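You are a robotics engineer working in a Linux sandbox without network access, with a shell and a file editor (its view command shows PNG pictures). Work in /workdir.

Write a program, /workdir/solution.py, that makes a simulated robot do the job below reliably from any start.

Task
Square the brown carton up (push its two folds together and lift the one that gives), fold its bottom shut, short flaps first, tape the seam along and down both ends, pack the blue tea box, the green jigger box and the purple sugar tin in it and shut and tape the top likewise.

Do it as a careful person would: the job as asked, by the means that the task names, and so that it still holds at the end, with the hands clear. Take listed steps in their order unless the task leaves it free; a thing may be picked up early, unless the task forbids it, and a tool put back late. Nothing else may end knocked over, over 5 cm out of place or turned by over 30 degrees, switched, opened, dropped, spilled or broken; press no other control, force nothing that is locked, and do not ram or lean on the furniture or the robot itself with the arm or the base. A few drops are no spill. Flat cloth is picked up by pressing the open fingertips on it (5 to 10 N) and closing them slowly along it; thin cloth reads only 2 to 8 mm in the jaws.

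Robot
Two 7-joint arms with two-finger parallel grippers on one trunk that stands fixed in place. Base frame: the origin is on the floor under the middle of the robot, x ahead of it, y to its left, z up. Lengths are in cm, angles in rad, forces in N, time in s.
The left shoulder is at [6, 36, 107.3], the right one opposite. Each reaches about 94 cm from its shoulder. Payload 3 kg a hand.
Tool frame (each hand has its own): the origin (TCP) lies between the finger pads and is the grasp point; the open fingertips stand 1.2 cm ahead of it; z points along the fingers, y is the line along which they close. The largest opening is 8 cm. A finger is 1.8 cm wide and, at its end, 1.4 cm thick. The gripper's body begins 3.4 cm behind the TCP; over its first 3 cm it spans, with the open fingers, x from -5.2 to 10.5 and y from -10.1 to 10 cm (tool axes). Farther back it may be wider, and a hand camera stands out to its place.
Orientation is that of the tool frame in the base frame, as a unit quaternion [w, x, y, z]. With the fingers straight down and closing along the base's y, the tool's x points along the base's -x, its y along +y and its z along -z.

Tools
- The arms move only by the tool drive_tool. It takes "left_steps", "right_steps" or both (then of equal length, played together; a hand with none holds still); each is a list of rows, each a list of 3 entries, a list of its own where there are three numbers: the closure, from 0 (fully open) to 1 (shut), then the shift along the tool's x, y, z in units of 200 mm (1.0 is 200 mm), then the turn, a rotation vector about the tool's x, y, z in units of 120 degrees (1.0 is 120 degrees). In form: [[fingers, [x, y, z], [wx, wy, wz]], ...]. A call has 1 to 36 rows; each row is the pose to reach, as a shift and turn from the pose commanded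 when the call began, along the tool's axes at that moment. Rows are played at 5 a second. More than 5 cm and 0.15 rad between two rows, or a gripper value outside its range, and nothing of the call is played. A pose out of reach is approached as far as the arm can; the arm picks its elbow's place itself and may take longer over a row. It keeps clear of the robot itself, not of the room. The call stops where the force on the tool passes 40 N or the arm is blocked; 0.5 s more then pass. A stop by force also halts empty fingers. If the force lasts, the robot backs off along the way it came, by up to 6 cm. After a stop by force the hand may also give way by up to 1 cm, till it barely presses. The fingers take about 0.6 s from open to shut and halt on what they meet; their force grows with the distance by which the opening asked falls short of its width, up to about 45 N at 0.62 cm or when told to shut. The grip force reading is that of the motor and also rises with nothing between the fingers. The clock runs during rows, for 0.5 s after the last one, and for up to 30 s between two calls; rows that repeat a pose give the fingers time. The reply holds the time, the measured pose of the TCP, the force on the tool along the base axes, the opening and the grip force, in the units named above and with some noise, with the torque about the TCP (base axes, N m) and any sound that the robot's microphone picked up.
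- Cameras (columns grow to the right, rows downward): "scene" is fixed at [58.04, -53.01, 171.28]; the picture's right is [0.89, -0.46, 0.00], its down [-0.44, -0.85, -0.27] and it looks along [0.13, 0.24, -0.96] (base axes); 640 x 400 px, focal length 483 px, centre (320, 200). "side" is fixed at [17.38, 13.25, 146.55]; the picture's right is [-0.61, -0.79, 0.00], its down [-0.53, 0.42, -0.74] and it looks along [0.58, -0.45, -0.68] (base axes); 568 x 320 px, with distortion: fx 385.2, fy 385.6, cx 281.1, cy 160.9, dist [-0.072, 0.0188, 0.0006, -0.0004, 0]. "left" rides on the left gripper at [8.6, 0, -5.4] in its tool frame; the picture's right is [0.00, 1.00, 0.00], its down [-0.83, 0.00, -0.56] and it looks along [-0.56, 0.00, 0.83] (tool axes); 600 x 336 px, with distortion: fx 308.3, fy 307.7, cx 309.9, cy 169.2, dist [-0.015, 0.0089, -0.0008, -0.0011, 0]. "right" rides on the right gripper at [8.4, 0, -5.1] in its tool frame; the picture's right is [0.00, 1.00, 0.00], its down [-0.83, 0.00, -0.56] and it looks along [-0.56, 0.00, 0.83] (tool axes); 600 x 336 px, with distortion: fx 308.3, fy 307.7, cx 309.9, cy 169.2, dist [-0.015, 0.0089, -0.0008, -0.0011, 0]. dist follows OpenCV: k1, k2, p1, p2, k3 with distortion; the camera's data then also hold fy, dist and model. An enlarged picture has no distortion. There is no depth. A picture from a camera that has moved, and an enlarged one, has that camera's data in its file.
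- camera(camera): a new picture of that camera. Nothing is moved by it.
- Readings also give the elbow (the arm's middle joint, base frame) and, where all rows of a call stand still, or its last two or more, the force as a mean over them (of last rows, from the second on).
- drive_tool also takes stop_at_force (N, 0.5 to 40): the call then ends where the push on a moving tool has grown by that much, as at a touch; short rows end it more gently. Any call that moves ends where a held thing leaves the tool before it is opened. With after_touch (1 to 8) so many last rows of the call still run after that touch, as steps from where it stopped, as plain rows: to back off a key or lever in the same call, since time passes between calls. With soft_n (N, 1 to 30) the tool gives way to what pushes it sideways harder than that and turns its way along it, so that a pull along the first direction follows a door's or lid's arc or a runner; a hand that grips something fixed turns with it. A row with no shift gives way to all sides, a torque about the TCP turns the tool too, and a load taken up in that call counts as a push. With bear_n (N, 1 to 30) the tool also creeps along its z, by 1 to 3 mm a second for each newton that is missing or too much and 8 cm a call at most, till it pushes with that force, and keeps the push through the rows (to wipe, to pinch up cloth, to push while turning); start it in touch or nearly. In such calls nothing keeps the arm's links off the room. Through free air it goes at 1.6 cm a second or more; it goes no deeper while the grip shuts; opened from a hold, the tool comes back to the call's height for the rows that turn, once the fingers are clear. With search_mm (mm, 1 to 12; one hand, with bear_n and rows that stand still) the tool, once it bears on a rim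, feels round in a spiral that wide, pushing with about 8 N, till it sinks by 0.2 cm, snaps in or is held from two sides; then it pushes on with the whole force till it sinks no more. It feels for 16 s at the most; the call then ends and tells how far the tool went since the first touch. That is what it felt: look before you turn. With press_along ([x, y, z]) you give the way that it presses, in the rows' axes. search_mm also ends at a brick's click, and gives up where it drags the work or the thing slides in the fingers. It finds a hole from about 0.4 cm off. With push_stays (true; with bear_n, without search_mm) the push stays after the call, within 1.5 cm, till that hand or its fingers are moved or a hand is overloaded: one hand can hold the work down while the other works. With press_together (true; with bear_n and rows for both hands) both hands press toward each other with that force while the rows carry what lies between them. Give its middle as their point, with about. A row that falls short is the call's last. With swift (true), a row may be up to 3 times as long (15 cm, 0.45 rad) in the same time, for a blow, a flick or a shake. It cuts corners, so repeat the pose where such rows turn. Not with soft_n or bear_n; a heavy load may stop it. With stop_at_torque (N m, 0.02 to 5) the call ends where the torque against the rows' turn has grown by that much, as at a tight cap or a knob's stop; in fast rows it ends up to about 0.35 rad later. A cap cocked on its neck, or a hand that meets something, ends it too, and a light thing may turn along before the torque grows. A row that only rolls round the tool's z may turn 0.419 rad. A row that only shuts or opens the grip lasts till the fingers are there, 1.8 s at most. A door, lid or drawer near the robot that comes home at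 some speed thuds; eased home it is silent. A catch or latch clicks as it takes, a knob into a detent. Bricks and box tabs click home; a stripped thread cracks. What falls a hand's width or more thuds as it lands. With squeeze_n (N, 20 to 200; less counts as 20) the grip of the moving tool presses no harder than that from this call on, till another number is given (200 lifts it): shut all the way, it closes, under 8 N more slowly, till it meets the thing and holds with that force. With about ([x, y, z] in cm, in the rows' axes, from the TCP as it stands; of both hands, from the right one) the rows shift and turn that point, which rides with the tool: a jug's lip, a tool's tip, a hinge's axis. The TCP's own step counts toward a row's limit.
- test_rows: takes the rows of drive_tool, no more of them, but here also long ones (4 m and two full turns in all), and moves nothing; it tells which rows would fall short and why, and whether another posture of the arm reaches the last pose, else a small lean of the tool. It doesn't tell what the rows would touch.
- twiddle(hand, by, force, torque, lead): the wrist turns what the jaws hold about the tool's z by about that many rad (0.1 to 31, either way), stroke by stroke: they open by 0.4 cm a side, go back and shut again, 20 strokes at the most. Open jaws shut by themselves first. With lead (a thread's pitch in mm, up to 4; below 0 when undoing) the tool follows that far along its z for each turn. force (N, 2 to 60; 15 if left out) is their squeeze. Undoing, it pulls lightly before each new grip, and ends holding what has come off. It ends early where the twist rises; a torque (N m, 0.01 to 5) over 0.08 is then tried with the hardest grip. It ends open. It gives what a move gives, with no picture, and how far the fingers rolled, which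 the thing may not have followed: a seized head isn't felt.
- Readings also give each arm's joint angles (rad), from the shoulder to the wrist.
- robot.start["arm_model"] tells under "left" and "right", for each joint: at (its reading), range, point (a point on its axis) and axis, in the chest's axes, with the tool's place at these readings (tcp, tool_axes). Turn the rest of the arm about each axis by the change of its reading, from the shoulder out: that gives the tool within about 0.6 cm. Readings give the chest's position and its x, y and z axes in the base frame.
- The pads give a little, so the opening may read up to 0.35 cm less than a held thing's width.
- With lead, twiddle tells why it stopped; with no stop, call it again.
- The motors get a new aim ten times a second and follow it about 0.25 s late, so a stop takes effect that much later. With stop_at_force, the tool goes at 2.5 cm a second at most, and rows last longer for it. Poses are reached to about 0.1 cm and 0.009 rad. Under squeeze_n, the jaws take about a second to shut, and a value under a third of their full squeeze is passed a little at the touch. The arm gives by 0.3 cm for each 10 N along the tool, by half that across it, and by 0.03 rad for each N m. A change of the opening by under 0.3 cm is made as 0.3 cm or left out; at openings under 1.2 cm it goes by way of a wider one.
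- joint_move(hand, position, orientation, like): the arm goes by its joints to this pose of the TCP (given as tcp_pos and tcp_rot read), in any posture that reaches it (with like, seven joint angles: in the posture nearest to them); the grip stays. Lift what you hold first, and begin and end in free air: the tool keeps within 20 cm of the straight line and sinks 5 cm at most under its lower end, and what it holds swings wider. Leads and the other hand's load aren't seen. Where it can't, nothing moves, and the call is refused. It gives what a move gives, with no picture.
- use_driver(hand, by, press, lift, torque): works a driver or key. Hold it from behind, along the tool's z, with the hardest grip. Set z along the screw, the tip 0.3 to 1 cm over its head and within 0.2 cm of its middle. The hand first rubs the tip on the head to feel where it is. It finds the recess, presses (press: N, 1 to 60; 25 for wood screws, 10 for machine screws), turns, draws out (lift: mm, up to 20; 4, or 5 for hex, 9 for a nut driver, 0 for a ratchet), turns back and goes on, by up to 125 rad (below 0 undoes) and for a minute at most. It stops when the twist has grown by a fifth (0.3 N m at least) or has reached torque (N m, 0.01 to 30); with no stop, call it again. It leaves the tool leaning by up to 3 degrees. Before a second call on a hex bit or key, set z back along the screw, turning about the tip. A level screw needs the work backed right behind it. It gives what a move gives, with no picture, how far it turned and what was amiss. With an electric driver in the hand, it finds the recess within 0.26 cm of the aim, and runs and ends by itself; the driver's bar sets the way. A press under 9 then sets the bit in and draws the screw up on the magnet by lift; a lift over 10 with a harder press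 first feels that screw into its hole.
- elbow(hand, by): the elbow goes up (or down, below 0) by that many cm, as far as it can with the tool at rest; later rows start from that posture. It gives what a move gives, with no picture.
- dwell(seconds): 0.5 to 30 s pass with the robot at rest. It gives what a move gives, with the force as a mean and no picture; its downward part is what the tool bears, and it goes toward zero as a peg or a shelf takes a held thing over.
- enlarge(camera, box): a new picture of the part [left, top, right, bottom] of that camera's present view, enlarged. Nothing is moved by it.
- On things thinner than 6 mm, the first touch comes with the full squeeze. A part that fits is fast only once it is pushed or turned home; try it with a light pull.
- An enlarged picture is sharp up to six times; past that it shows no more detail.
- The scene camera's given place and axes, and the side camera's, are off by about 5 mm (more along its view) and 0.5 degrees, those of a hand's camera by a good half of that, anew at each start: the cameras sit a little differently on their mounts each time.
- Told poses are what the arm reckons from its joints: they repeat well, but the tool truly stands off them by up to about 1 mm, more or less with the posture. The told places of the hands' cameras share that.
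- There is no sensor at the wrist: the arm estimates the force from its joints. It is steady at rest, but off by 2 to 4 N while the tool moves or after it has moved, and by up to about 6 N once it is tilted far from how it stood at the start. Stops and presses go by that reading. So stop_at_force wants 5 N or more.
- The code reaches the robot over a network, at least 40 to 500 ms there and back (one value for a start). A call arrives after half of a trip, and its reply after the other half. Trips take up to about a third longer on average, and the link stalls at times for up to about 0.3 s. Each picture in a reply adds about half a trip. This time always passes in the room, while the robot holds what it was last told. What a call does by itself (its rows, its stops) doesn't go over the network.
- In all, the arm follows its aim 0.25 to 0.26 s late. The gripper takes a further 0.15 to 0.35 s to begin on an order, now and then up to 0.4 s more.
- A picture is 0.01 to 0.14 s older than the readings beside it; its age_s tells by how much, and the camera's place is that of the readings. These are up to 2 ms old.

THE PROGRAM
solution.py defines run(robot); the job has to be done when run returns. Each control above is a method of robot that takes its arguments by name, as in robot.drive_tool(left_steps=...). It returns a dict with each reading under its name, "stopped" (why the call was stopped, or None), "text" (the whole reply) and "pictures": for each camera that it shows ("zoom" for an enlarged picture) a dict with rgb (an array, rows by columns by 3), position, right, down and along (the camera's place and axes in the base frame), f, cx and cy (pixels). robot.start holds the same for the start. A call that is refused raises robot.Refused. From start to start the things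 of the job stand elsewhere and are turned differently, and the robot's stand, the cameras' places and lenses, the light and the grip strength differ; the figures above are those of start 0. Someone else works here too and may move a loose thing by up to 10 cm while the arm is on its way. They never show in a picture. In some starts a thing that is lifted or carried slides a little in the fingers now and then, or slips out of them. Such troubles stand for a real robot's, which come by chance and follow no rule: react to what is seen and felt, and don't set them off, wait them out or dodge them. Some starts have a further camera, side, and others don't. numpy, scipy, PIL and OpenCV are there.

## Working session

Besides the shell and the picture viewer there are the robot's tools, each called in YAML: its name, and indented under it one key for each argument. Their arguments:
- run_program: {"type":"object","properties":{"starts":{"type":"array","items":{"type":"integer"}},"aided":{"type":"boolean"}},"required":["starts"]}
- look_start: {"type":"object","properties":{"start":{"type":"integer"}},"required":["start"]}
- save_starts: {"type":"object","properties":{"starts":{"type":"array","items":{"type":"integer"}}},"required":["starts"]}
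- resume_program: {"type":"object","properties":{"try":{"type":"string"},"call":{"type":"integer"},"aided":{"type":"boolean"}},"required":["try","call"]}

Start 0 reads:
clock: 0.0
left_tcp_pos: [63.98, 0.03, 106.18]
left_tcp_rot: [0.0, 0.001, 1.0, 0.0]
left_force: [0.0, 0.0, 0.0]
left_torque: [0.0, 0.0, 0.0]
left_width: 8.0
left_gripper_force: 0.1
left_joint angles: [0.482, 0.429, 0.091, 1.503, -0.04, 1.213, 0.576]
left_elbow: [23.91, 25.82, 132.6]
right_tcp_pos: [45.55, -44.73, 101.82]
right_tcp_rot: [0.0, 0.0, 1.0, 0.0]
right_force: [0.0, 0.0, 0.0]
right_torque: [0.0, 0.0, 0.0]
right_width: 8.0
right_gripper_force: 0.0
right_joint angles: [-0.211, -0.367, -0.005, 2.602, -0.002, 0.906, -0.215]
right_elbow: [2.5, -35.31, 139.79]
chest position: [-0.0, 0.0, 107.31]
chest axes: [[1.0, 0.0, 0.0], [0.0, 1.0, 0.0], [0.0, 0.0, 1.0]]
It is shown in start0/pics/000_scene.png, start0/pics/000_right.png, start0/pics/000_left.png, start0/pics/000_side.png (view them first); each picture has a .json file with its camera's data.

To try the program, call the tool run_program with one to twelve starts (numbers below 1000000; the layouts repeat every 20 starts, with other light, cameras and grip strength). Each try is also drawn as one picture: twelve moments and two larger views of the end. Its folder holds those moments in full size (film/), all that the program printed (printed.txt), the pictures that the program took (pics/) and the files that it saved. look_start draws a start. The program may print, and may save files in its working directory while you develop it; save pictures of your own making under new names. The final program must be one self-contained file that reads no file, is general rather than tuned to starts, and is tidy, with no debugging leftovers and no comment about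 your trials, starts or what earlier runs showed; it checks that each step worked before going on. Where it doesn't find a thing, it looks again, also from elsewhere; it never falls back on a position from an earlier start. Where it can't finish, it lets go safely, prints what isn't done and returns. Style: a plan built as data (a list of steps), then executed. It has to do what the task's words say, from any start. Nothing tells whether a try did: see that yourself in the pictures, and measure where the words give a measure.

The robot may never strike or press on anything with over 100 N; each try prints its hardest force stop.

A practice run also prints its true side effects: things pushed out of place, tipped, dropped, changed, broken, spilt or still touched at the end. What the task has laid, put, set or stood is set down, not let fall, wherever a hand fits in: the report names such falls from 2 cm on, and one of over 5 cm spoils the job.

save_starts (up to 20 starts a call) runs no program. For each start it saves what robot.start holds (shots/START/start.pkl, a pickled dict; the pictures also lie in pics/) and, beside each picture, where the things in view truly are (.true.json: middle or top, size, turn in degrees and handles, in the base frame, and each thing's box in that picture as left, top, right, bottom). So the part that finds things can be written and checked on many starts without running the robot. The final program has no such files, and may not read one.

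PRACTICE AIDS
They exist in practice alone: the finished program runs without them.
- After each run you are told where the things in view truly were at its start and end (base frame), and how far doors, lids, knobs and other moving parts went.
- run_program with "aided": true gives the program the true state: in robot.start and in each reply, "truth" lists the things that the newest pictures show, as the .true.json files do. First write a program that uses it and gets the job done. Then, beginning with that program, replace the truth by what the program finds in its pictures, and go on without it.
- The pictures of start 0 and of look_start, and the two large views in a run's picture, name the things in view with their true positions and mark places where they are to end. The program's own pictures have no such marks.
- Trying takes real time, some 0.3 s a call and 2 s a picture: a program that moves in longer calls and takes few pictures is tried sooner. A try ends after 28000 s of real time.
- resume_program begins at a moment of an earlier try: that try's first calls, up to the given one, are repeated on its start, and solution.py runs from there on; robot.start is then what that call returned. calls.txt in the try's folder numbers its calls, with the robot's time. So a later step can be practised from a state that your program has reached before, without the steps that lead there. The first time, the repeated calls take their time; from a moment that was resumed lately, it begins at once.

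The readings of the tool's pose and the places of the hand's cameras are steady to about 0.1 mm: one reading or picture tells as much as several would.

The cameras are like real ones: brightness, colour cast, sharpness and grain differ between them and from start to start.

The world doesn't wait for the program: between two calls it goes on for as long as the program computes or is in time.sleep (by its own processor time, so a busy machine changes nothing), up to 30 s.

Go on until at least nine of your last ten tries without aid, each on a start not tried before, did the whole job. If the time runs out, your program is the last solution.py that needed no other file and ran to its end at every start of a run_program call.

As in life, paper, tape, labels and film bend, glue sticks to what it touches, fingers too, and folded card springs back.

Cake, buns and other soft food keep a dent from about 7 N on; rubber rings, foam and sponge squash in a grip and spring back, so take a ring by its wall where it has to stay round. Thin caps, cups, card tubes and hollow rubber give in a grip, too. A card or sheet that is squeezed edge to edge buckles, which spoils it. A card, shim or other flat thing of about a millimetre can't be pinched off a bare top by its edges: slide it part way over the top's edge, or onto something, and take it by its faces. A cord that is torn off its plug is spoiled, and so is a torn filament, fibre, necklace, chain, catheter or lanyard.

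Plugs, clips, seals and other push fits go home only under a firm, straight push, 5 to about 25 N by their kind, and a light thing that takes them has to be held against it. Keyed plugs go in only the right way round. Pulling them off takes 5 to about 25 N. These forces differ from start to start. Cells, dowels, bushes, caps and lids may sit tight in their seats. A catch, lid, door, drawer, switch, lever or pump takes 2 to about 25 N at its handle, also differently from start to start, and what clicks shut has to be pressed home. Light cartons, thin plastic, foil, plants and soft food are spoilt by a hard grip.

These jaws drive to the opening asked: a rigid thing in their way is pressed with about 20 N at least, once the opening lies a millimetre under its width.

```bash
cd /workdir; ls -laR . | head -50; for f in start0/pics/*.json; do echo $f; cat $f; echo; done; nproc; free -g; python3 -V
```

```text
.:
total 16
drwxr-xr-x  4 agent agent 4096 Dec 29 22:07 .
drwxr-xr-x 22 root  root  4096 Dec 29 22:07 ..
drwxr-xr-x  2 agent agent 4096 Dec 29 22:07 pics
drwxr-xr-x  3 agent agent 4096 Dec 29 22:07 start0

./pics:
total 8
drwxr-xr-x 2 agent agent 4096 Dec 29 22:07 .
drwxr-xr-x 4 agent agent 4096 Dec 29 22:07 ..

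./start0:
total 12
drwxr-xr-x 3 agent agent 4096 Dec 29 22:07 .
drwxr-xr-x 4 agent agent 4096 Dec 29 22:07 ..
drwxr-xr-x 2 agent agent 4096 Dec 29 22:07 pics

./start0/pics:
total 1264
drwxr-xr-x 2 agent agent   4096 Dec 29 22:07 .
drwxr-xr-x 3 agent agent   4096 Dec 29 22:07 ..
-rw-r--r-- 1 agent agent    273 Jan  1  1970 000_left.json
-rw-r--r-- 1 agent agent 296743 Jan  1  1970 000_left.png
-rw-r--r-- 1 agent agent    271 Jan  1  1970 000_right.json
-rw-r--r-- 1 agent agent 245561 Jan  1  1970 000_right.png
-rw-r--r-- 1 agent agent    196 Jan  1  1970 000_scene.json
-rw-r--r-- 1 agent agent 418224 Jan  1  1970 000_scene.png
-rw-r--r-- 1 agent agent    274 Jan  1  1970 000_side.json
-rw-r--r-- 1 agent agent 301278 Jan  1  1970 000_side.png
start0/pics/000_left.json
{"position": [55.41, 0.06, 111.61], "right": [0.0034, 1.0, -0.0002], "down": [0.8269, -0.0027, 0.5624], "along": [0.5624, -0.0021, -0.8269], "f": 308.3, "cx": 309.9, "cy": 169.2, "fy": 307.7, "dist": [-0.015, 0.0089, -0.0008, -0.0011, 0], "model": "radial", "age_s": 0.038}
start0/pics/000_right.json
{"position": [37.02, -44.74, 106.83], "right": [0.0018, 1.0, -0.0], "down": [0.8267, -0.0014, 0.5627], "along": [0.5627, -0.001, -0.8267], "f": 308.3, "cx": 309.9, "cy": 169.2, "fy": 307.7, "dist": [-0.015, 0.0089, -0.0008, -0.0011, 0], "model": "radial", "age_s": 0.027}
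start0/pics/000_scene.json
{"position": [58.04, -53.01, 171.28], "right": [0.8884, -0.459, 0.0], "down": [-0.4416, -0.8548, -0.2725], "along": [0.1251, 0.2421, -0.9622], "f": 483.0, "cx": 320.0, "cy": 200.0, "age_s": 0.059}
start0/pics/000_side.json
{"position": [17.38, 13.25, 146.55], "right": [-0.6145, -0.7889, 0.0], "down": [-0.5337, 0.4157, -0.7364], "along": [0.581, -0.4526, -0.6765], "f": 385.2, "cx": 281.1, "cy": 160.9, "fy": 385.6, "dist": [-0.072, 0.0188, 0.0006, -0.0004, 0], "model": "radial", "age_s": 0.096}
2
               total        used        free      shared  buff/cache   available
Mem:               3           0           3           0           0           3
Swap:              0           0           0
Python 3.13.15
```

View /workdir/start0/pics/000_scene.png

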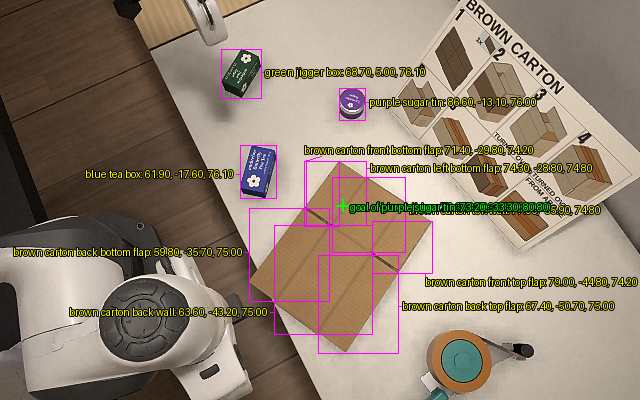

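View /workdir/start0/pics/000_right.png

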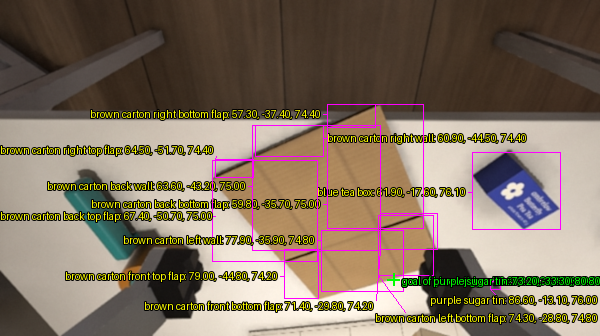

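View /workdir/start0/pics/000_left.png

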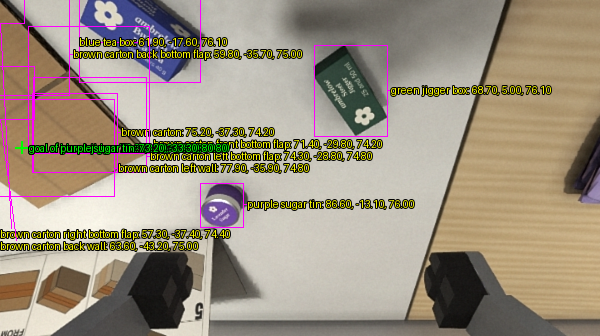

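View /workdir/start0/pics/000_side.png

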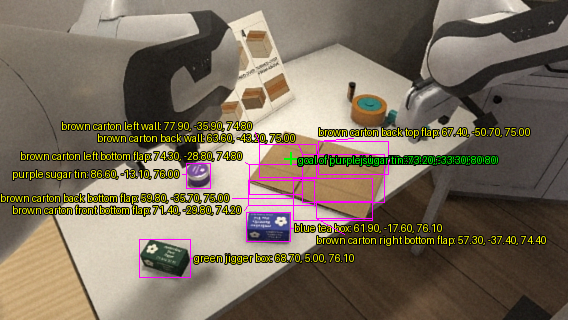

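save_starts:
  starts: [0,1,2,3,4,5,6,7,8,9,10,11,12,13,14,15,16,17,18,19]

```text
shots/0: start.pkl, pics/000_scene.true.json, pics/000_right.true.json, pics/000_left.true.json, pics/000_side.true.json
shots/1: start.pkl, pics/000_scene.true.json, pics/000_right.true.json, pics/000_left.true.json, pics/000_side.true.json
shots/2: start.pkl, pics/000_scene.true.json, pics/000_right.true.json, pics/000_left.true.json, pics/000_side.true.json
shots/3: start.pkl, pics/000_scene.true.json, pics/000_right.true.json, pics/000_left.true.json, pics/000_side.true.json
shots/4: start.pkl, pics/000_scene.true.json, pics/000_right.true.json, pics/000_left.true.json, pics/000_side.true.json
shots/5: start.pkl, pics/000_scene.true.json, pics/000_right.true.json, pics/000_left.true.json, pics/000_side.true.json
shots/6: start.pkl, pics/000_scene.true.json, pics/000_right.true.json, pics/000_left.true.json, pics/000_side.true.json
shots/7: start.pkl, pics/000_scene.true.json, pics/000_right.true.json, pics/000_left.true.json, pics/000_side.true.json
shots/8: start.pkl, pics/000_scene.true.json, pics/000_right.true.json, pics/000_left.true.json, pics/000_side.true.json
shots/9: start.pkl, pics/000_scene.true.json, pics/000_right.true.json, pics/000_left.true.json, pics/000_side.true.json
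shots/10: start.pkl, pics/000_scene.true.json, pics/000_right.true.json, pics/000_left.true.json, pics/000_side.true.json
shots/11: start.pkl, pics/000_scene.true.json, pics/000_right.true.json, pics/000_left.true.json, pics/000_side.true.json
shots/12: start.pkl, pics/000_scene.true.json, pics/000_right.true.json, pics/000_left.true.json, pics/000_side.true.json
shots/13: start.pkl, pics/000_scene.true.json, pics/000_right.true.json, pics/000_left.true.json, pics/000_side.true.json
shots/14: start.pkl, pics/000_scene.true.json, pics/000_right.true.json, pics/000_left.true.json, pics/000_side.true.json
shots/15: start.pkl, pics/000_scene.true.json, pics/000_right.true.json, pics/000_left.true.json, pics/000_side.true.json
shots/16: start.pkl, pics/000_scene.true.json, pics/000_right.true.json, pics/000_left.true.json, pics/000_side.true.json
shots/17: start.pkl, pics/000_scene.true.json, pics/000_right.true.json, pics/000_left.true.json, pics/000_side.true.json
shots/18: start.pkl, pics/000_scene.true.json, pics/000_right.true.json, pics/000_left.true.json, pics/000_side.true.json
shots/19: start.pkl, pics/000_scene.true.json, pics/000_right.true.json, pics/000_left.true.json, pics/000_side.true.json
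```

```bash
cd /workdir; ls -R shots/0; cat shots/0/pics/000_scene.true.json; python3 -c "
import pickle,numpy as np
s=pickle.load(open('shots/0/start.pkl','rb'))
for k,v in s.items():
    if k=='pictures':
        for c,p in v.items(): print(c,{a:(b.shape if a=='rgb' else b) for a,b in p.items()})
    else: print(k,repr(v))
"; pip list 2>/dev/null
```

```text
shots/0:
pics
start.pkl

shots/0/pics:
000_left.json
000_left.png
000_left.true.json
000_right.json
000_right.png
000_right.true.json
000_scene.json
000_scene.png
000_scene.true.json
000_side.json
000_side.png
000_side.true.json
{"time_s": 0.0, "things": [{"name": "brown carton", "centre": [75.2, -37.3, 74.2], "size": [19.0, 10.1, 0.4], "yaw": -153.0, "tilt": 0, "foot_top_z": [74.0, 74.3]}, {"name": "blue tea box", "centre": [61.9, -17.6, 76.1], "size": [9.5, 5.0, 4.2], "yaw": 49.0, "tilt": 0, "foot_top_z": [74.0, 78.2], "box": [240, 145, 276, 198]}, {"name": "brown carton inside", "top": [73.2, -33.3, 80.8], "size": [17.8, 11.8], "yaw": -153.0}, {"name": "green jigger box", "centre": [68.7, 5.0, 76.1], "size": [9.0, 4.4, 4.2], "yaw": -145.0, "tilt": 0, "foot_top_z": [74.0, 78.2], "box": [221, 49, 261, 98]}, {"name": "purple sugar tin", "centre": [86.6, -13.1, 76.0], "size": [5.6, 5.6, 4.0], "yaw": 132.0, "tilt": 0, "foot_top_z": [74.0, 78.0], "box": [339, 88, 365, 120]}, {"name": "brown carton right bottom flap", "centre": [57.3, -37.4, 74.4], "handles": [[58.0, -34.3, 74.3]], "moves": "turns", "axis": [0.89, 0.45, -0.03], "pivot": [58.8, -40.4, 74.4], "now": -0.0, "shut_open": [90.0, 0.0]}, {"name": "brown carton right wall", "centre": [60.9, -44.5, 74.4], "moves": "turns", "axis": [-0.45, 0.89, 0.0], "pivot": [66.7, -41.6, 74.3], "now": 2.0, "shut_open": [90.0, 0.0]}, {"name": "brown carton back bottom flap",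 "centre": [59.8, -35.7, 75.0], "handles": [[56.0, -34.9, 75.0]], "moves": "turns", "axis": [-0.89, -0.45, 0.0], "pivot": [61.3, -38.7, 75.0], "now": 0.0, "shut_open": [90.0, 0.0], "box": [249, 208, 329, 301]}, {"name": "brown carton back wall", "centre": [63.6, -43.2, 75.0], "moves": "turns", "axis": [-0.45, 0.89, 0.0], "pivot": [55.1, -47.5, 74.8], "now": 178.0, "shut_open": [90.0, 0.0], "box": [274, 225, 372, 334]}, {"name": "brown carton right top flap", "centre": [64.5, -51.7, 74.4], "handles": [[65.7, -53.9, 74.4]], "moves": "turns", "axis": [-0.89, -0.45, 0.03], "pivot": [63.0, -48.7, 74.4], "now": -0.0, "shut_open": [90.0, 0.0]}, {"name": "brown carton back top flap", "centre": [67.4, -50.7, 75.0], "handles": [[68.5, -52.9, 75.0]], "moves": "turns", "axis": [0.89, 0.45, 0.0], "pivot": [65.9, -47.7, 75.0], "now": 0.0, "shut_open": [90.0, 0.0], "box": [318, 255, 398, 353]}, {"name": "brown carton front bottom flap", "centre": [71.4, -29.8, 74.2], "handles": [[73.0, -26.2, 74.2]], "moves": "turns", "axis": [0.89, 0.45, 0.0], "pivot": [72.9, -32.8, 74.2], "now": 0.0, "shut_open": [90.0, 0.0], "box": [304, 161, 339, 226]}, {"name": "brown carton left bottom flap", "centre": [74.3, -28.8, 74.8], "handles": [[71.3, -27.5, 74.9]], "moves": "turns", "axis": [-0.89, -0.45, 0.03], "pivot": [75.8, -31.8, 74.8], "now": 0.0, "shut_open": [90.0, 0.0], "box": [306, 161, 366, 225]}, {"name": "brown carton left wall", "centre": [77.9, -35.9, 74.8], "moves": "turns", "axis": [-0.45, 0.89, 0.0], "pivot": [72.1, -38.9, 74.8], "now": 2.0, "shut_open": [90.0, 0.0], "box": [332, 177, 405, 252]}, {"name": "brown carton front top flap", "centre": [79.0, -44.8, 74.2], "handles": [[80.1, -47.0, 74.2]], "moves": "turns", "axis": [-0.89, -0.45, 0.0], "pivot": [77.5, -41.8, 74.2], "now": 0.0,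 "shut_open": [90.0, 0.0], "box": [372, 221, 432, 273]}]}stopped None
text 'clock: 0.0\nleft_tcp_pos: [63.98, 0.03, 106.18]\nleft_tcp_rot: [0.0, 0.001, 1.0, 0.0]\nleft_force: [0.0, 0.0, 0.0]\nleft_torque: [0.0, 0.0, 0.0]\nleft_width: 8.0\nleft_gripper_force: 0.1\nleft_joint angles: [0.482, 0.429, 0.091, 1.503, -0.04, 1.213, 0.576]\nleft_elbow: [23.91, 25.82, 132.6]\nright_tcp_pos: [45.55, -44.73, 101.82]\nright_tcp_rot: [0.0, 0.0, 1.0, 0.0]\nright_force: [0.0, 0.0, 0.0]\nright_torque: [0.0, 0.0, 0.0]\nright_width: 8.0\nright_gripper_force: 0.0\nright_joint angles: [-0.211, -0.367, -0.005, 2.602, -0.002, 0.906, -0.215]\nright_elbow: [2.5, -35.31, 139.79]\nchest position: [-0.0, 0.0, 107.31]\nchest axes: [[1.0, 0.0, 0.0], [0.0, 1.0, 0.0], [0.0, 0.0, 1.0]]'
clock 0.0
left_tcp_pos [63.98, 0.03, 106.18]
left_tcp_rot [0.0, 0.001, 1.0, 0.0]
left_force [0.0, 0.0, 0.0]
left_torque [0.0, 0.0, 0.0]
left_width 8.0
left_gripper_force 0.1
left_joint angles [0.482, 0.429, 0.091, 1.503, -0.04, 1.213, 0.576]
left_elbow [23.91, 25.82, 132.6]
right_tcp_pos [45.55, -44.73, 101.82]
right_tcp_rot [0.0, 0.0, 1.0, 0.0]
right_force [0.0, 0.0, 0.0]
right_torque [0.0, 0.0, 0.0]
right_width 8.0
right_gripper_force 0.0
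right_joint angles [-0.211, -0.367, -0.005, 2.602, -0.002, 0.906, -0.215]
right_elbow [2.5, -35.31, 139.79]
chest position [-0.0, 0.0, 107.31]
chest axes [[1.0, 0.0, 0.0], [0.0, 1.0, 0.0], [0.0, 0.0, 1.0]]
scene {'position': array([ 58.04, -53.01, 171.28]), 'right': array([ 0.8884, -0.459 ,  0.    ]), 'down': array([-0.4416, -0.8548, -0.2725]), 'along': array([ 0.1251,  0.2421, -0.9622]), 'f': 483.0, 'cx': 320.0, 'cy': 200.0, 'age_s': 0.059, 'rgb': (400, 640, 3)}
right {'position': array([ 37.02, -44.74, 106.83]), 'right': array([ 0.0018,  1.    , -0.    ]), 'down': array([ 0.8267, -0.0014,  0.5627]), 'along': array([ 0.5627, -0.001 , -0.8267]), 'f': 308.3, 'cx': 309.9, 'cy': 169.2, 'fy': 307.7, 'dist': array([-0.015 ,  0.0089, -0.0008, -0.0011,  0.    ]), 'model': 'radial', 'age_s': 0.027, 'rgb': (336, 600, 3)}
left {'position': array([5.5410e+01, 6.0000e-02, 1.1161e+02]), 'right': array([ 3.4e-03,  1.0e+00, -2.0e-04]), 'down': array([ 0.8269, -0.0027,  0.5624]), 'along': array([ 0.5624, -0.0021, -0.8269]), 'f': 308.3, 'cx': 309.9, 'cy': 169.2, 'fy': 307.7, 'dist': array([-0.015 ,  0.0089, -0.0008, -0.0011,  0.    ]), 'model': 'radial', 'age_s': 0.038, 'rgb': (336, 600, 3)}
side {'position': array([ 17.38,  13.25, 146.55]), 'right': array([-0.6145, -0.7889,  0.    ]), 'down': array([-0.5337,  0.4157, -0.7364]), 'along': array([ 0.581 , -0.4526, -0.6765]), 'f': 385.2, 'cx': 281.1, 'cy': 160.9, 'fy': 385.6, 'dist': array([-0.072 ,  0.0188,  0.0006, -0.0004,  0.    ]), 'model': 'radial', 'age_s': 0.096, 'rgb': (320, 568, 3)}
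arm_model {'left': {'at': [0.48119, 0.42865, 0.09111, 1.50255, -0.04032, 1.21248, 0.57648], 'range': [[-2.86234, 2.86234], [-1.72788, 1.72788], [-2.86234, 2.86234], [0.10472, 3.03687], [-2.86234, 2.86234], [-0.57596, 3.12414], [-3.64774, 2.07694]], 'point': [[6.0, 36.0, 0.0], [6.0, 36.0, 0.0], [17.64, 29.92, 28.74], [23.92, 25.8, 25.33], [56.64, 4.85, 19.57], [56.64, 4.85, 19.57], [64.0, 0.04, 8.87]], 'axis': [[0.0, 0.0, -1.0], [0.4628, 0.8865, 0.0], [-0.3684, 0.1923, -0.9095], [0.5342, 0.8445, -0.0378], [-0.7842, 0.5117, 0.351], [0.5465, 0.8375, 0.0], [0.0002, -0.0002, 1.0]], 'slides': [False, False, False, False, False, False, False], 'tcp': [64.0, 0.04, -1.13], 'tool_axes': [[-1.0, 0.0017, 0.0002], [0.0017, 1.0, 0.0002], [-0.0002, 0.0002, -1.0]]}, 'right': {'at': [-0.21188, -0.366, -0.00541, 2.60211, -0.00244, 0.90565, -0.21555], 'range': [[-2.86234, 2.86234], [-1.72788, 1.72788], [-2.86234, 2.86234], [0.10472, 3.03687], [-2.86234, 2.86234], [-0.57596, 3.12414], [-3.64774, 2.07694]], 'point': [[6.0, -36.0, 0.0], [6.0, -36.0, 0.0], [-5.05, -33.62, 29.51], [2.47, -35.29, 32.46], [36.95, -42.85, 15.24], [36.95, -42.85, 15.24], [45.54, -44.73, 4.54]], 'axis': [[0.0, 0.0, 1.0], [0.2103, 0.9776, 0.0], [-0.3498, 0.0752, 0.9338], [0.2153, 0.9766, 0.002], [0.7685, -0.1682, -0.6174], [0.2138, 0.9769, 0.0001], [-0.0003, 0.0001, -1.0]], 'slides': [False, False, False, False, False, False, False], 'tcp': [45.54, -44.73, -5.46], 'tool_axes': [[-1.0, 0.0, 0.0003], [0.0, 1.0, 0.0001], [-0.0003, 0.0001, -1.0]]}}
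```

```bash
cd /workdir; mkdir -p v; cat > mont.py <<'E'
import sys,cv2,numpy as np
def mont(files,out,cols=3,w=640,labels=None):
    ims=[]
    for i,f in enumerate(files):
        im=cv2.imread(f) if isinstance(f,str) else f
        if im is None: im=np.zeros((400,640,3),np.uint8)
        im=cv2.resize(im,(w,int(im.shape[0]*w/im.shape[1])),interpolation=cv2.INTER_AREA if im.shape[1]>w else cv2.INTER_CUBIC)
        l=labels[i] if labels else (f[-34:] if isinstance(f,str) else str(i))
        cv2.putText(im,l,(4,14),0,0.45,(0,255,255),1)
        ims.append(im)
    h=max(i.shape[0] for i in ims)
    ims=[np.pad(i,((0,h-i.shape[0]),(0,0),(0,0))) for i in ims]
    while len(ims)%cols: ims.append(np.zeros_like(ims[0]))
    cv2.imwrite(out,np.vstack([np.hstack(ims[r:r+cols]) for r in range(0,len(ims),cols)]))
if __name__=='__main__':
    mont(sys.argv[4:],sys.argv[1],int(sys.argv[2]),int(sys.argv[3]))
E
python3 mont.py v/a.png 3 640 shots/{0..8}/pics/000_scene.png; python3 mont.py v/b.png 3 640 shots/{9..19}/pics/000_scene.png
python3 - <<'E'
import pickle,json
for i in range(20):
    s=pickle.load(open(f'shots/{i}/start.pkl','rb'))
    T={}
    for c in s['pictures']:
        for t in json.load(open(f'shots/{i}/pics/000_{c}.true.json'))['things']: T[t['name']]=t
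    print(i,list(s['pictures']),s['left_tcp_pos'],s['right_tcp_pos'],s['chest position'],s['pictures']['scene']['position'],s['pictures']['scene']['f'])
    for n,t in T.items():
        if 'flap' in n or 'wall' in n: continue
        print('    ',n,t.get('centre',t.get('top')),t.get('size'),t.get('yaw'))
E
```

```text
0 ['scene', 'right', 'left', 'side'] [63.98, 0.03, 106.18] [45.55, -44.73, 101.82] [-0.0, 0.0, 107.31] [ 58.04 -53.01 171.28] 483.0
     brown carton [75.2, -37.3, 74.2] [19.0, 10.1, 0.4] -153.0
     blue tea box [61.9, -17.6, 76.1] [9.5, 5.0, 4.2] 49.0
     brown carton inside [73.2, -33.3, 80.8] [17.8, 11.8] -153.0
     green jigger box [68.7, 5.0, 76.1] [9.0, 4.4, 4.2] -145.0
     purple sugar tin [86.6, -13.1, 76.0] [5.6, 5.6, 4.0] 132.0
1 ['scene', 'right', 'left', 'side'] [53.13, 9.27, 102.57] [48.73, -35.27, 100.06] [-0.01, 0.02, 107.3] [ 53.8  -37.74 174.49] 476.6
     brown carton [72.6, -27.7, 74.2] [19.0, 10.1, 0.4] -95.0
     blue tea box [85.3, 4.4, 76.1] [9.5, 5.0, 4.2] 180.0
     brown carton inside [68.1, -27.3, 80.8] [17.8, 11.8] -95.0
     green jigger box [80.6, -7.7, 76.1] [9.0, 4.4, 4.2] 87.0
     purple sugar tin [57.9, -9.8, 76.0] [5.6, 5.6, 4.0] 96.0
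2 ['scene', 'right', 'left', 'side'] [41.56, 58.31, 103.84] [56.98, -35.28, 107.79] [0.0, 0.01, 107.29] [ 48.48   6.29 195.92] 522.8
     blue tea box [86.3, 6.5, 76.1] [9.5, 5.0, 4.2] -134.0
     brown carton inside [63.0, -25.0, 80.8] [17.8, 11.8] -83.0
     green jigger box [74.1, 1.0, 76.1] [9.0, 4.4, 4.2] -15.0
     purple sugar tin [88.2, -6.2, 76.0] [5.6, 5.6, 4.0] -175.0
3 ['scene', 'right', 'left', 'side'] [56.68, 15.99, 102.02] [50.64, -36.3, 104.83] [-0.0, -0.01, 107.28] [ 55.76 -10.81 179.11] 410.3
     brown carton [78.3, -17.6, 74.2] [19.0, 10.1, 0.4] -119.0
     blue tea box [59.2, -7.5, 76.1] [9.5, 5.0, 4.2] -88.0
     brown carton inside [74.4, -15.4, 80.8] [17.8, 11.8] -119.0
     green jigger box [66.6, 7.4, 76.1] [9.0, 4.4, 4.2] 47.0
     purple sugar tin [77.0, 0.7, 76.0] [5.6, 5.6, 4.0] -156.0
4 ['scene', 'right', 'left', 'side'] [51.62, 14.4, 100.27] [58.84, -35.47, 106.9] [-0.01, 0.01, 107.31] [ 60.53  -4.64 173.59] 504.7
     brown carton [78.0, -22.6, 74.2] [19.0, 10.1, 0.4] -117.0
     blue tea box [64.0, 3.1, 76.1] [9.5, 5.0, 4.2] -93.0
     brown carton inside [74.0, -20.6, 80.8] [17.8, 11.8] -117.0
     green jigger box [76.9, 7.6, 76.1] [9.0, 4.4, 4.2] -71.0
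     purple sugar tin [87.8, 2.7, 76.0] [5.6, 5.6, 4.0] -83.0
     teal tape gun [75.0, -60.1, 76.9] [30.7, 12.5, 5.8] 10.0
5 ['scene', 'right', 'left', 'side'] [48.38, 3.38, 106.13] [45.49, -41.81, 106.74] [0.01, -0.01, 107.3] [ 51.81 -17.4  171.89] 469.4
     brown carton [72.1, -28.5, 74.2] [19.0, 10.1, 0.4] -100.0
     blue tea box [65.9, -5.7, 76.1] [9.5, 5.0, 4.2] 112.0
     brown carton inside [67.7, -27.7, 80.8] [17.8, 11.8] -100.0
     green jigger box [86.4, -13.1, 76.1] [9.0, 4.4, 4.2] -57.0
     purple sugar tin [80.1, -0.3, 76.0] [5.6, 5.6, 4.0] 7.0
6 ['scene', 'right', 'left', 'side'] [51.55, 12.82, 100.47] [44.97, -31.67, 103.36] [0.01, 0.01, 107.31] [ 45.18   0.87 178.23] 479.2
     brown carton [75.1, -32.2, 74.2] [19.0, 10.1, 0.4] -116.0
     blue tea box [81.9, 7.1, 76.1] [9.5, 5.0, 4.2] -48.0
     brown carton inside [71.1, -30.3, 80.8] [17.8, 11.8] -116.0
     green jigger box [68.1, 13.1, 76.1] [9.0, 4.4, 4.2] 0.0
     purple sugar tin [78.8, -9.4, 76.0] [5.6, 5.6, 4.0] -179.0
7 ['scene', 'right', 'left', 'side'] [47.8, 7.8, 105.37] [51.35, -29.77, 107.94] [0.01, -0.01, 107.3] [ 56.5  -52.05 177.78] 398.8
     brown carton [65.2, -26.4, 74.2] [19.0, 10.1, 0.4] -83.0
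     blue tea box [75.6, -5.8, 76.1] [9.5, 5.0, 4.2] 95.0
     brown carton inside [60.8, -27.0, 80.8] [17.8, 11.8] -83.0
     green jigger box [76.8, 15.2, 76.1] [9.0, 4.4, 4.2] 19.0
     purple sugar tin [66.3, 5.7, 76.0] [5.6, 5.6, 4.0] 93.0
8 ['scene', 'right', 'left', 'side'] [62.05, 15.79, 101.51] [48.43, -43.83, 99.27] [-0.01, 0.03, 107.29] [ 47.66 -34.32 171.69] 465.5
     brown carton [76.7, -31.5, 74.2] [19.0, 10.1, 0.4] -109.0
     blue tea box [60.1, 6.9, 76.1] [9.5, 5.0, 4.2] 59.0
     brown carton inside [72.5, -30.0, 80.8] [17.8, 11.8] -109.0
     green jigger box [87.5, 4.1, 76.1] [9.0, 4.4, 4.2] -60.0
     purple sugar tin [73.9, -13.9, 76.0] [5.6, 5.6, 4.0] 5.0
     teal tape gun [75.0, -65.1, 76.9] [30.7, 12.5, 5.8] 10.0
9 ['scene', 'right', 'left', 'side'] [66.97, 2.05, 101.49] [41.88, -35.81, 105.96] [0.01, 0.01, 107.31] [ 38.92 -42.65 206.85] 549.5
     brown carton [70.1, -34.7, 74.2] [19.0, 10.1, 0.4] -49.0
     blue tea box [68.4, -9.8, 76.1] [9.5, 5.0, 4.2] -13.0
     brown carton inside [66.7, -37.6, 80.8] [17.8, 11.8] -49.0
     green jigger box [67.5, -0.2, 76.1] [9.0, 4.4, 4.2] -151.0
     purple sugar tin [82.3, -6.5, 76.0] [5.6, 5.6, 4.0] -106.0
10 ['scene', 'right', 'left', 'side'] [48.36, 3.83, 100.51] [56.29, -36.46, 107.36] [0.01, 0.01, 107.3] [ 47.41   0.3  176.25] 453.3
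     brown carton [75.7, -28.8, 74.2] [19.0, 10.1, 0.4] -120.0
     blue tea box [60.3, -14.8, 76.1] [9.5, 5.0, 4.2] -72.0
     brown carton inside [71.8, -26.6, 80.8] [17.8, 11.8] -120.0
     green jigger box [61.2, 5.9, 76.1] [9.0, 4.4, 4.2] 152.0
     purple sugar tin [71.8, 0.6, 76.0] [5.6, 5.6, 4.0] -59.0
11 ['scene', 'right', 'left', 'side'] [53.41, 9.93, 106.89] [56.63, -38.54, 105.56] [-0.01, -0.02, 107.28] [ 50.18 -17.42 176.08] 549.5
     brown carton [68.4, -25.7, 74.2] [19.0, 10.1, 0.4] 47.0
     blue tea box [66.3, -1.5, 76.1] [9.5, 5.0, 4.2] 49.0
     brown carton inside [71.7, -28.7, 80.8] [17.8, 11.8] 47.0
     green jigger box [72.6, 16.7, 76.1] [9.0, 4.4, 4.2] -67.0
     purple sugar tin [83.6, 6.4, 76.0] [5.6, 5.6, 4.0] -66.0
     teal tape gun [75.0, -60.1, 76.9] [30.7, 12.5, 5.8] 10.0
12 ['scene', 'right', 'left', 'side'] [47.83, 7.85, 104.72] [50.77, -33.74, 102.08] [0.0, -0.01, 107.3] [ 58.73 -33.87 173.45] 461.6
     brown carton [69.0, -30.0, 74.2] [19.0, 10.1, 0.4] -67.0
     blue tea box [68.3, 6.9, 76.1] [9.5, 5.0, 4.2] -61.0
     brown carton inside [64.9, -31.8, 80.8] [17.8, 11.8] -67.0
     green jigger box [66.3, -5.2, 76.1] [9.0, 4.4, 4.2] 23.0
     purple sugar tin [79.6, -5.4, 76.0] [5.6, 5.6, 4.0] -138.0
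13 ['scene', 'right', 'left', 'side'] [66.77, 20.19, 103.62] [59.21, -25.29, 102.09] [0.01, -0.01, 107.29] [ 44.76   8.57 172.37] 438.2
     brown carton [68.8, -19.4, 74.2] [19.0, 10.1, 0.4] -73.0
     blue tea box [85.7, -0.5, 76.1] [9.5, 5.0, 4.2] 37.0
     brown carton inside [64.5, -20.7, 80.8] [17.8, 11.8] -73.0
     green jigger box [73.2, 10.2, 76.1] [9.0, 4.4, 4.2] -4.0
     purple sugar tin [87.5, 18.5, 76.0] [5.6, 5.6, 4.0] -33.0
14 ['scene', 'right', 'left', 'side'] [48.21, 5.26, 97.85] [47.94, -36.0, 102.56] [0.01, 0.0, 107.31] [ 54.99 -50.94 169.85] 442.0
     brown carton [71.0, -32.0, 74.2] [19.0, 10.1, 0.4] -111.0
     blue tea box [80.7, -2.6, 76.1] [9.5, 5.0, 4.2] 165.0
     brown carton inside [66.8, -30.3, 80.8] [17.8, 11.8] -111.0
     green jigger box [66.5, -1.2, 76.1] [9.0, 4.4, 4.2] 180.0
     purple sugar tin [68.0, -11.1, 76.0] [5.6, 5.6, 4.0] -33.0
15 ['scene', 'right', 'left', 'side'] [57.59, 18.46, 102.48] [51.64, -31.44, 102.43] [0.01, -0.01, 107.3] [ 61.65 -16.69 174.38] 431.3
     brown carton [73.8, -23.4, 74.2] [19.0, 10.1, 0.4] -97.0
     blue tea box [77.0, -6.0, 76.1] [9.5, 5.0, 4.2] -69.0
     brown carton inside [69.3, -22.8, 80.8] [17.8, 11.8] -97.0
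     green jigger box [88.0, -5.9, 76.1] [9.0, 4.4, 4.2] 106.0
     purple sugar tin [81.1, 13.5, 76.0] [5.6, 5.6, 4.0] -109.0
16 ['scene', 'right', 'left', 'side'] [60.67, 22.02, 99.08] [49.78, -31.34, 107.47] [0.02, 0.02, 107.31] [ 63.19 -11.09 175.65] 417.0
     brown carton [73.8, -15.9, 74.2] [19.0, 10.1, 0.4] -82.0
     blue tea box [63.9, 11.6, 76.1] [9.5, 5.0, 4.2] 11.0
     brown carton inside [69.4, -16.5, 80.8] [17.8, 11.8] -82.0
     green jigger box [75.2, 1.6, 76.1] [9.0, 4.4, 4.2] -7.0
     purple sugar tin [74.8, 11.9, 76.0] [5.6, 5.6, 4.0] -37.0
17 ['scene', 'right', 'left', 'side'] [60.54, 14.06, 107.57] [55.68, -36.11, 103.64] [0.01, 0.01, 107.3] [ 56.85  -5.26 173.27] 390.2
     brown carton [76.9, -24.0, 74.2] [19.0, 10.1, 0.4] -84.0
     blue tea box [70.4, 6.1, 76.1] [9.5, 5.0, 4.2] -34.0
     brown carton inside [72.5, -24.4, 80.8] [17.8, 11.8] -84.0
     green jigger box [67.0, -6.3, 76.1] [9.0, 4.4, 4.2] -176.0
     purple sugar tin [81.1, 4.3, 76.0] [5.6, 5.6, 4.0] -90.0
     teal tape gun [75.0, -65.1, 76.9] [30.7, 12.5, 5.8] 10.0
18 ['scene', 'right', 'left', 'side'] [51.43, 17.11, 103.98] [49.48, -32.22, 100.14] [-0.01, 0.0, 107.32] [ 52.1   -5.87 178.6 ] 430.6
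     brown carton [67.6, -22.3, 74.2] [19.0, 10.1, 0.4] -81.0
     blue tea box [57.2, 2.2, 76.1] [9.5, 5.0, 4.2] -108.0
     brown carton inside [63.2, -23.0, 80.8] [17.8, 11.8] -81.0
     green jigger box [71.3, -1.7, 76.1] [9.0, 4.4, 4.2] 124.0
     purple sugar tin [90.4, 8.1, 76.0] [5.6, 5.6, 4.0] 51.0
19 ['scene', 'right', 'left', 'side'] [56.53, 16.84, 101.0] [58.72, -24.69, 104.05] [-0.01, 0.01, 107.3] [ 56.74 -13.91 176.28] 494.0
     brown carton [74.8, -17.2, 74.2] [19.0, 10.1, 0.4] -140.0
     blue tea box [64.1, 7.8, 76.1] [9.5, 5.0, 4.2] 117.0
     brown carton inside [71.9, -13.8, 80.8] [17.8, 11.8] -140.0
     green jigger box [76.0, 5.7, 76.1] [9.0, 4.4, 4.2] 40.0
     purple sugar tin [89.5, 7.0, 76.0] [5.6, 5.6, 4.0] -50.0
```

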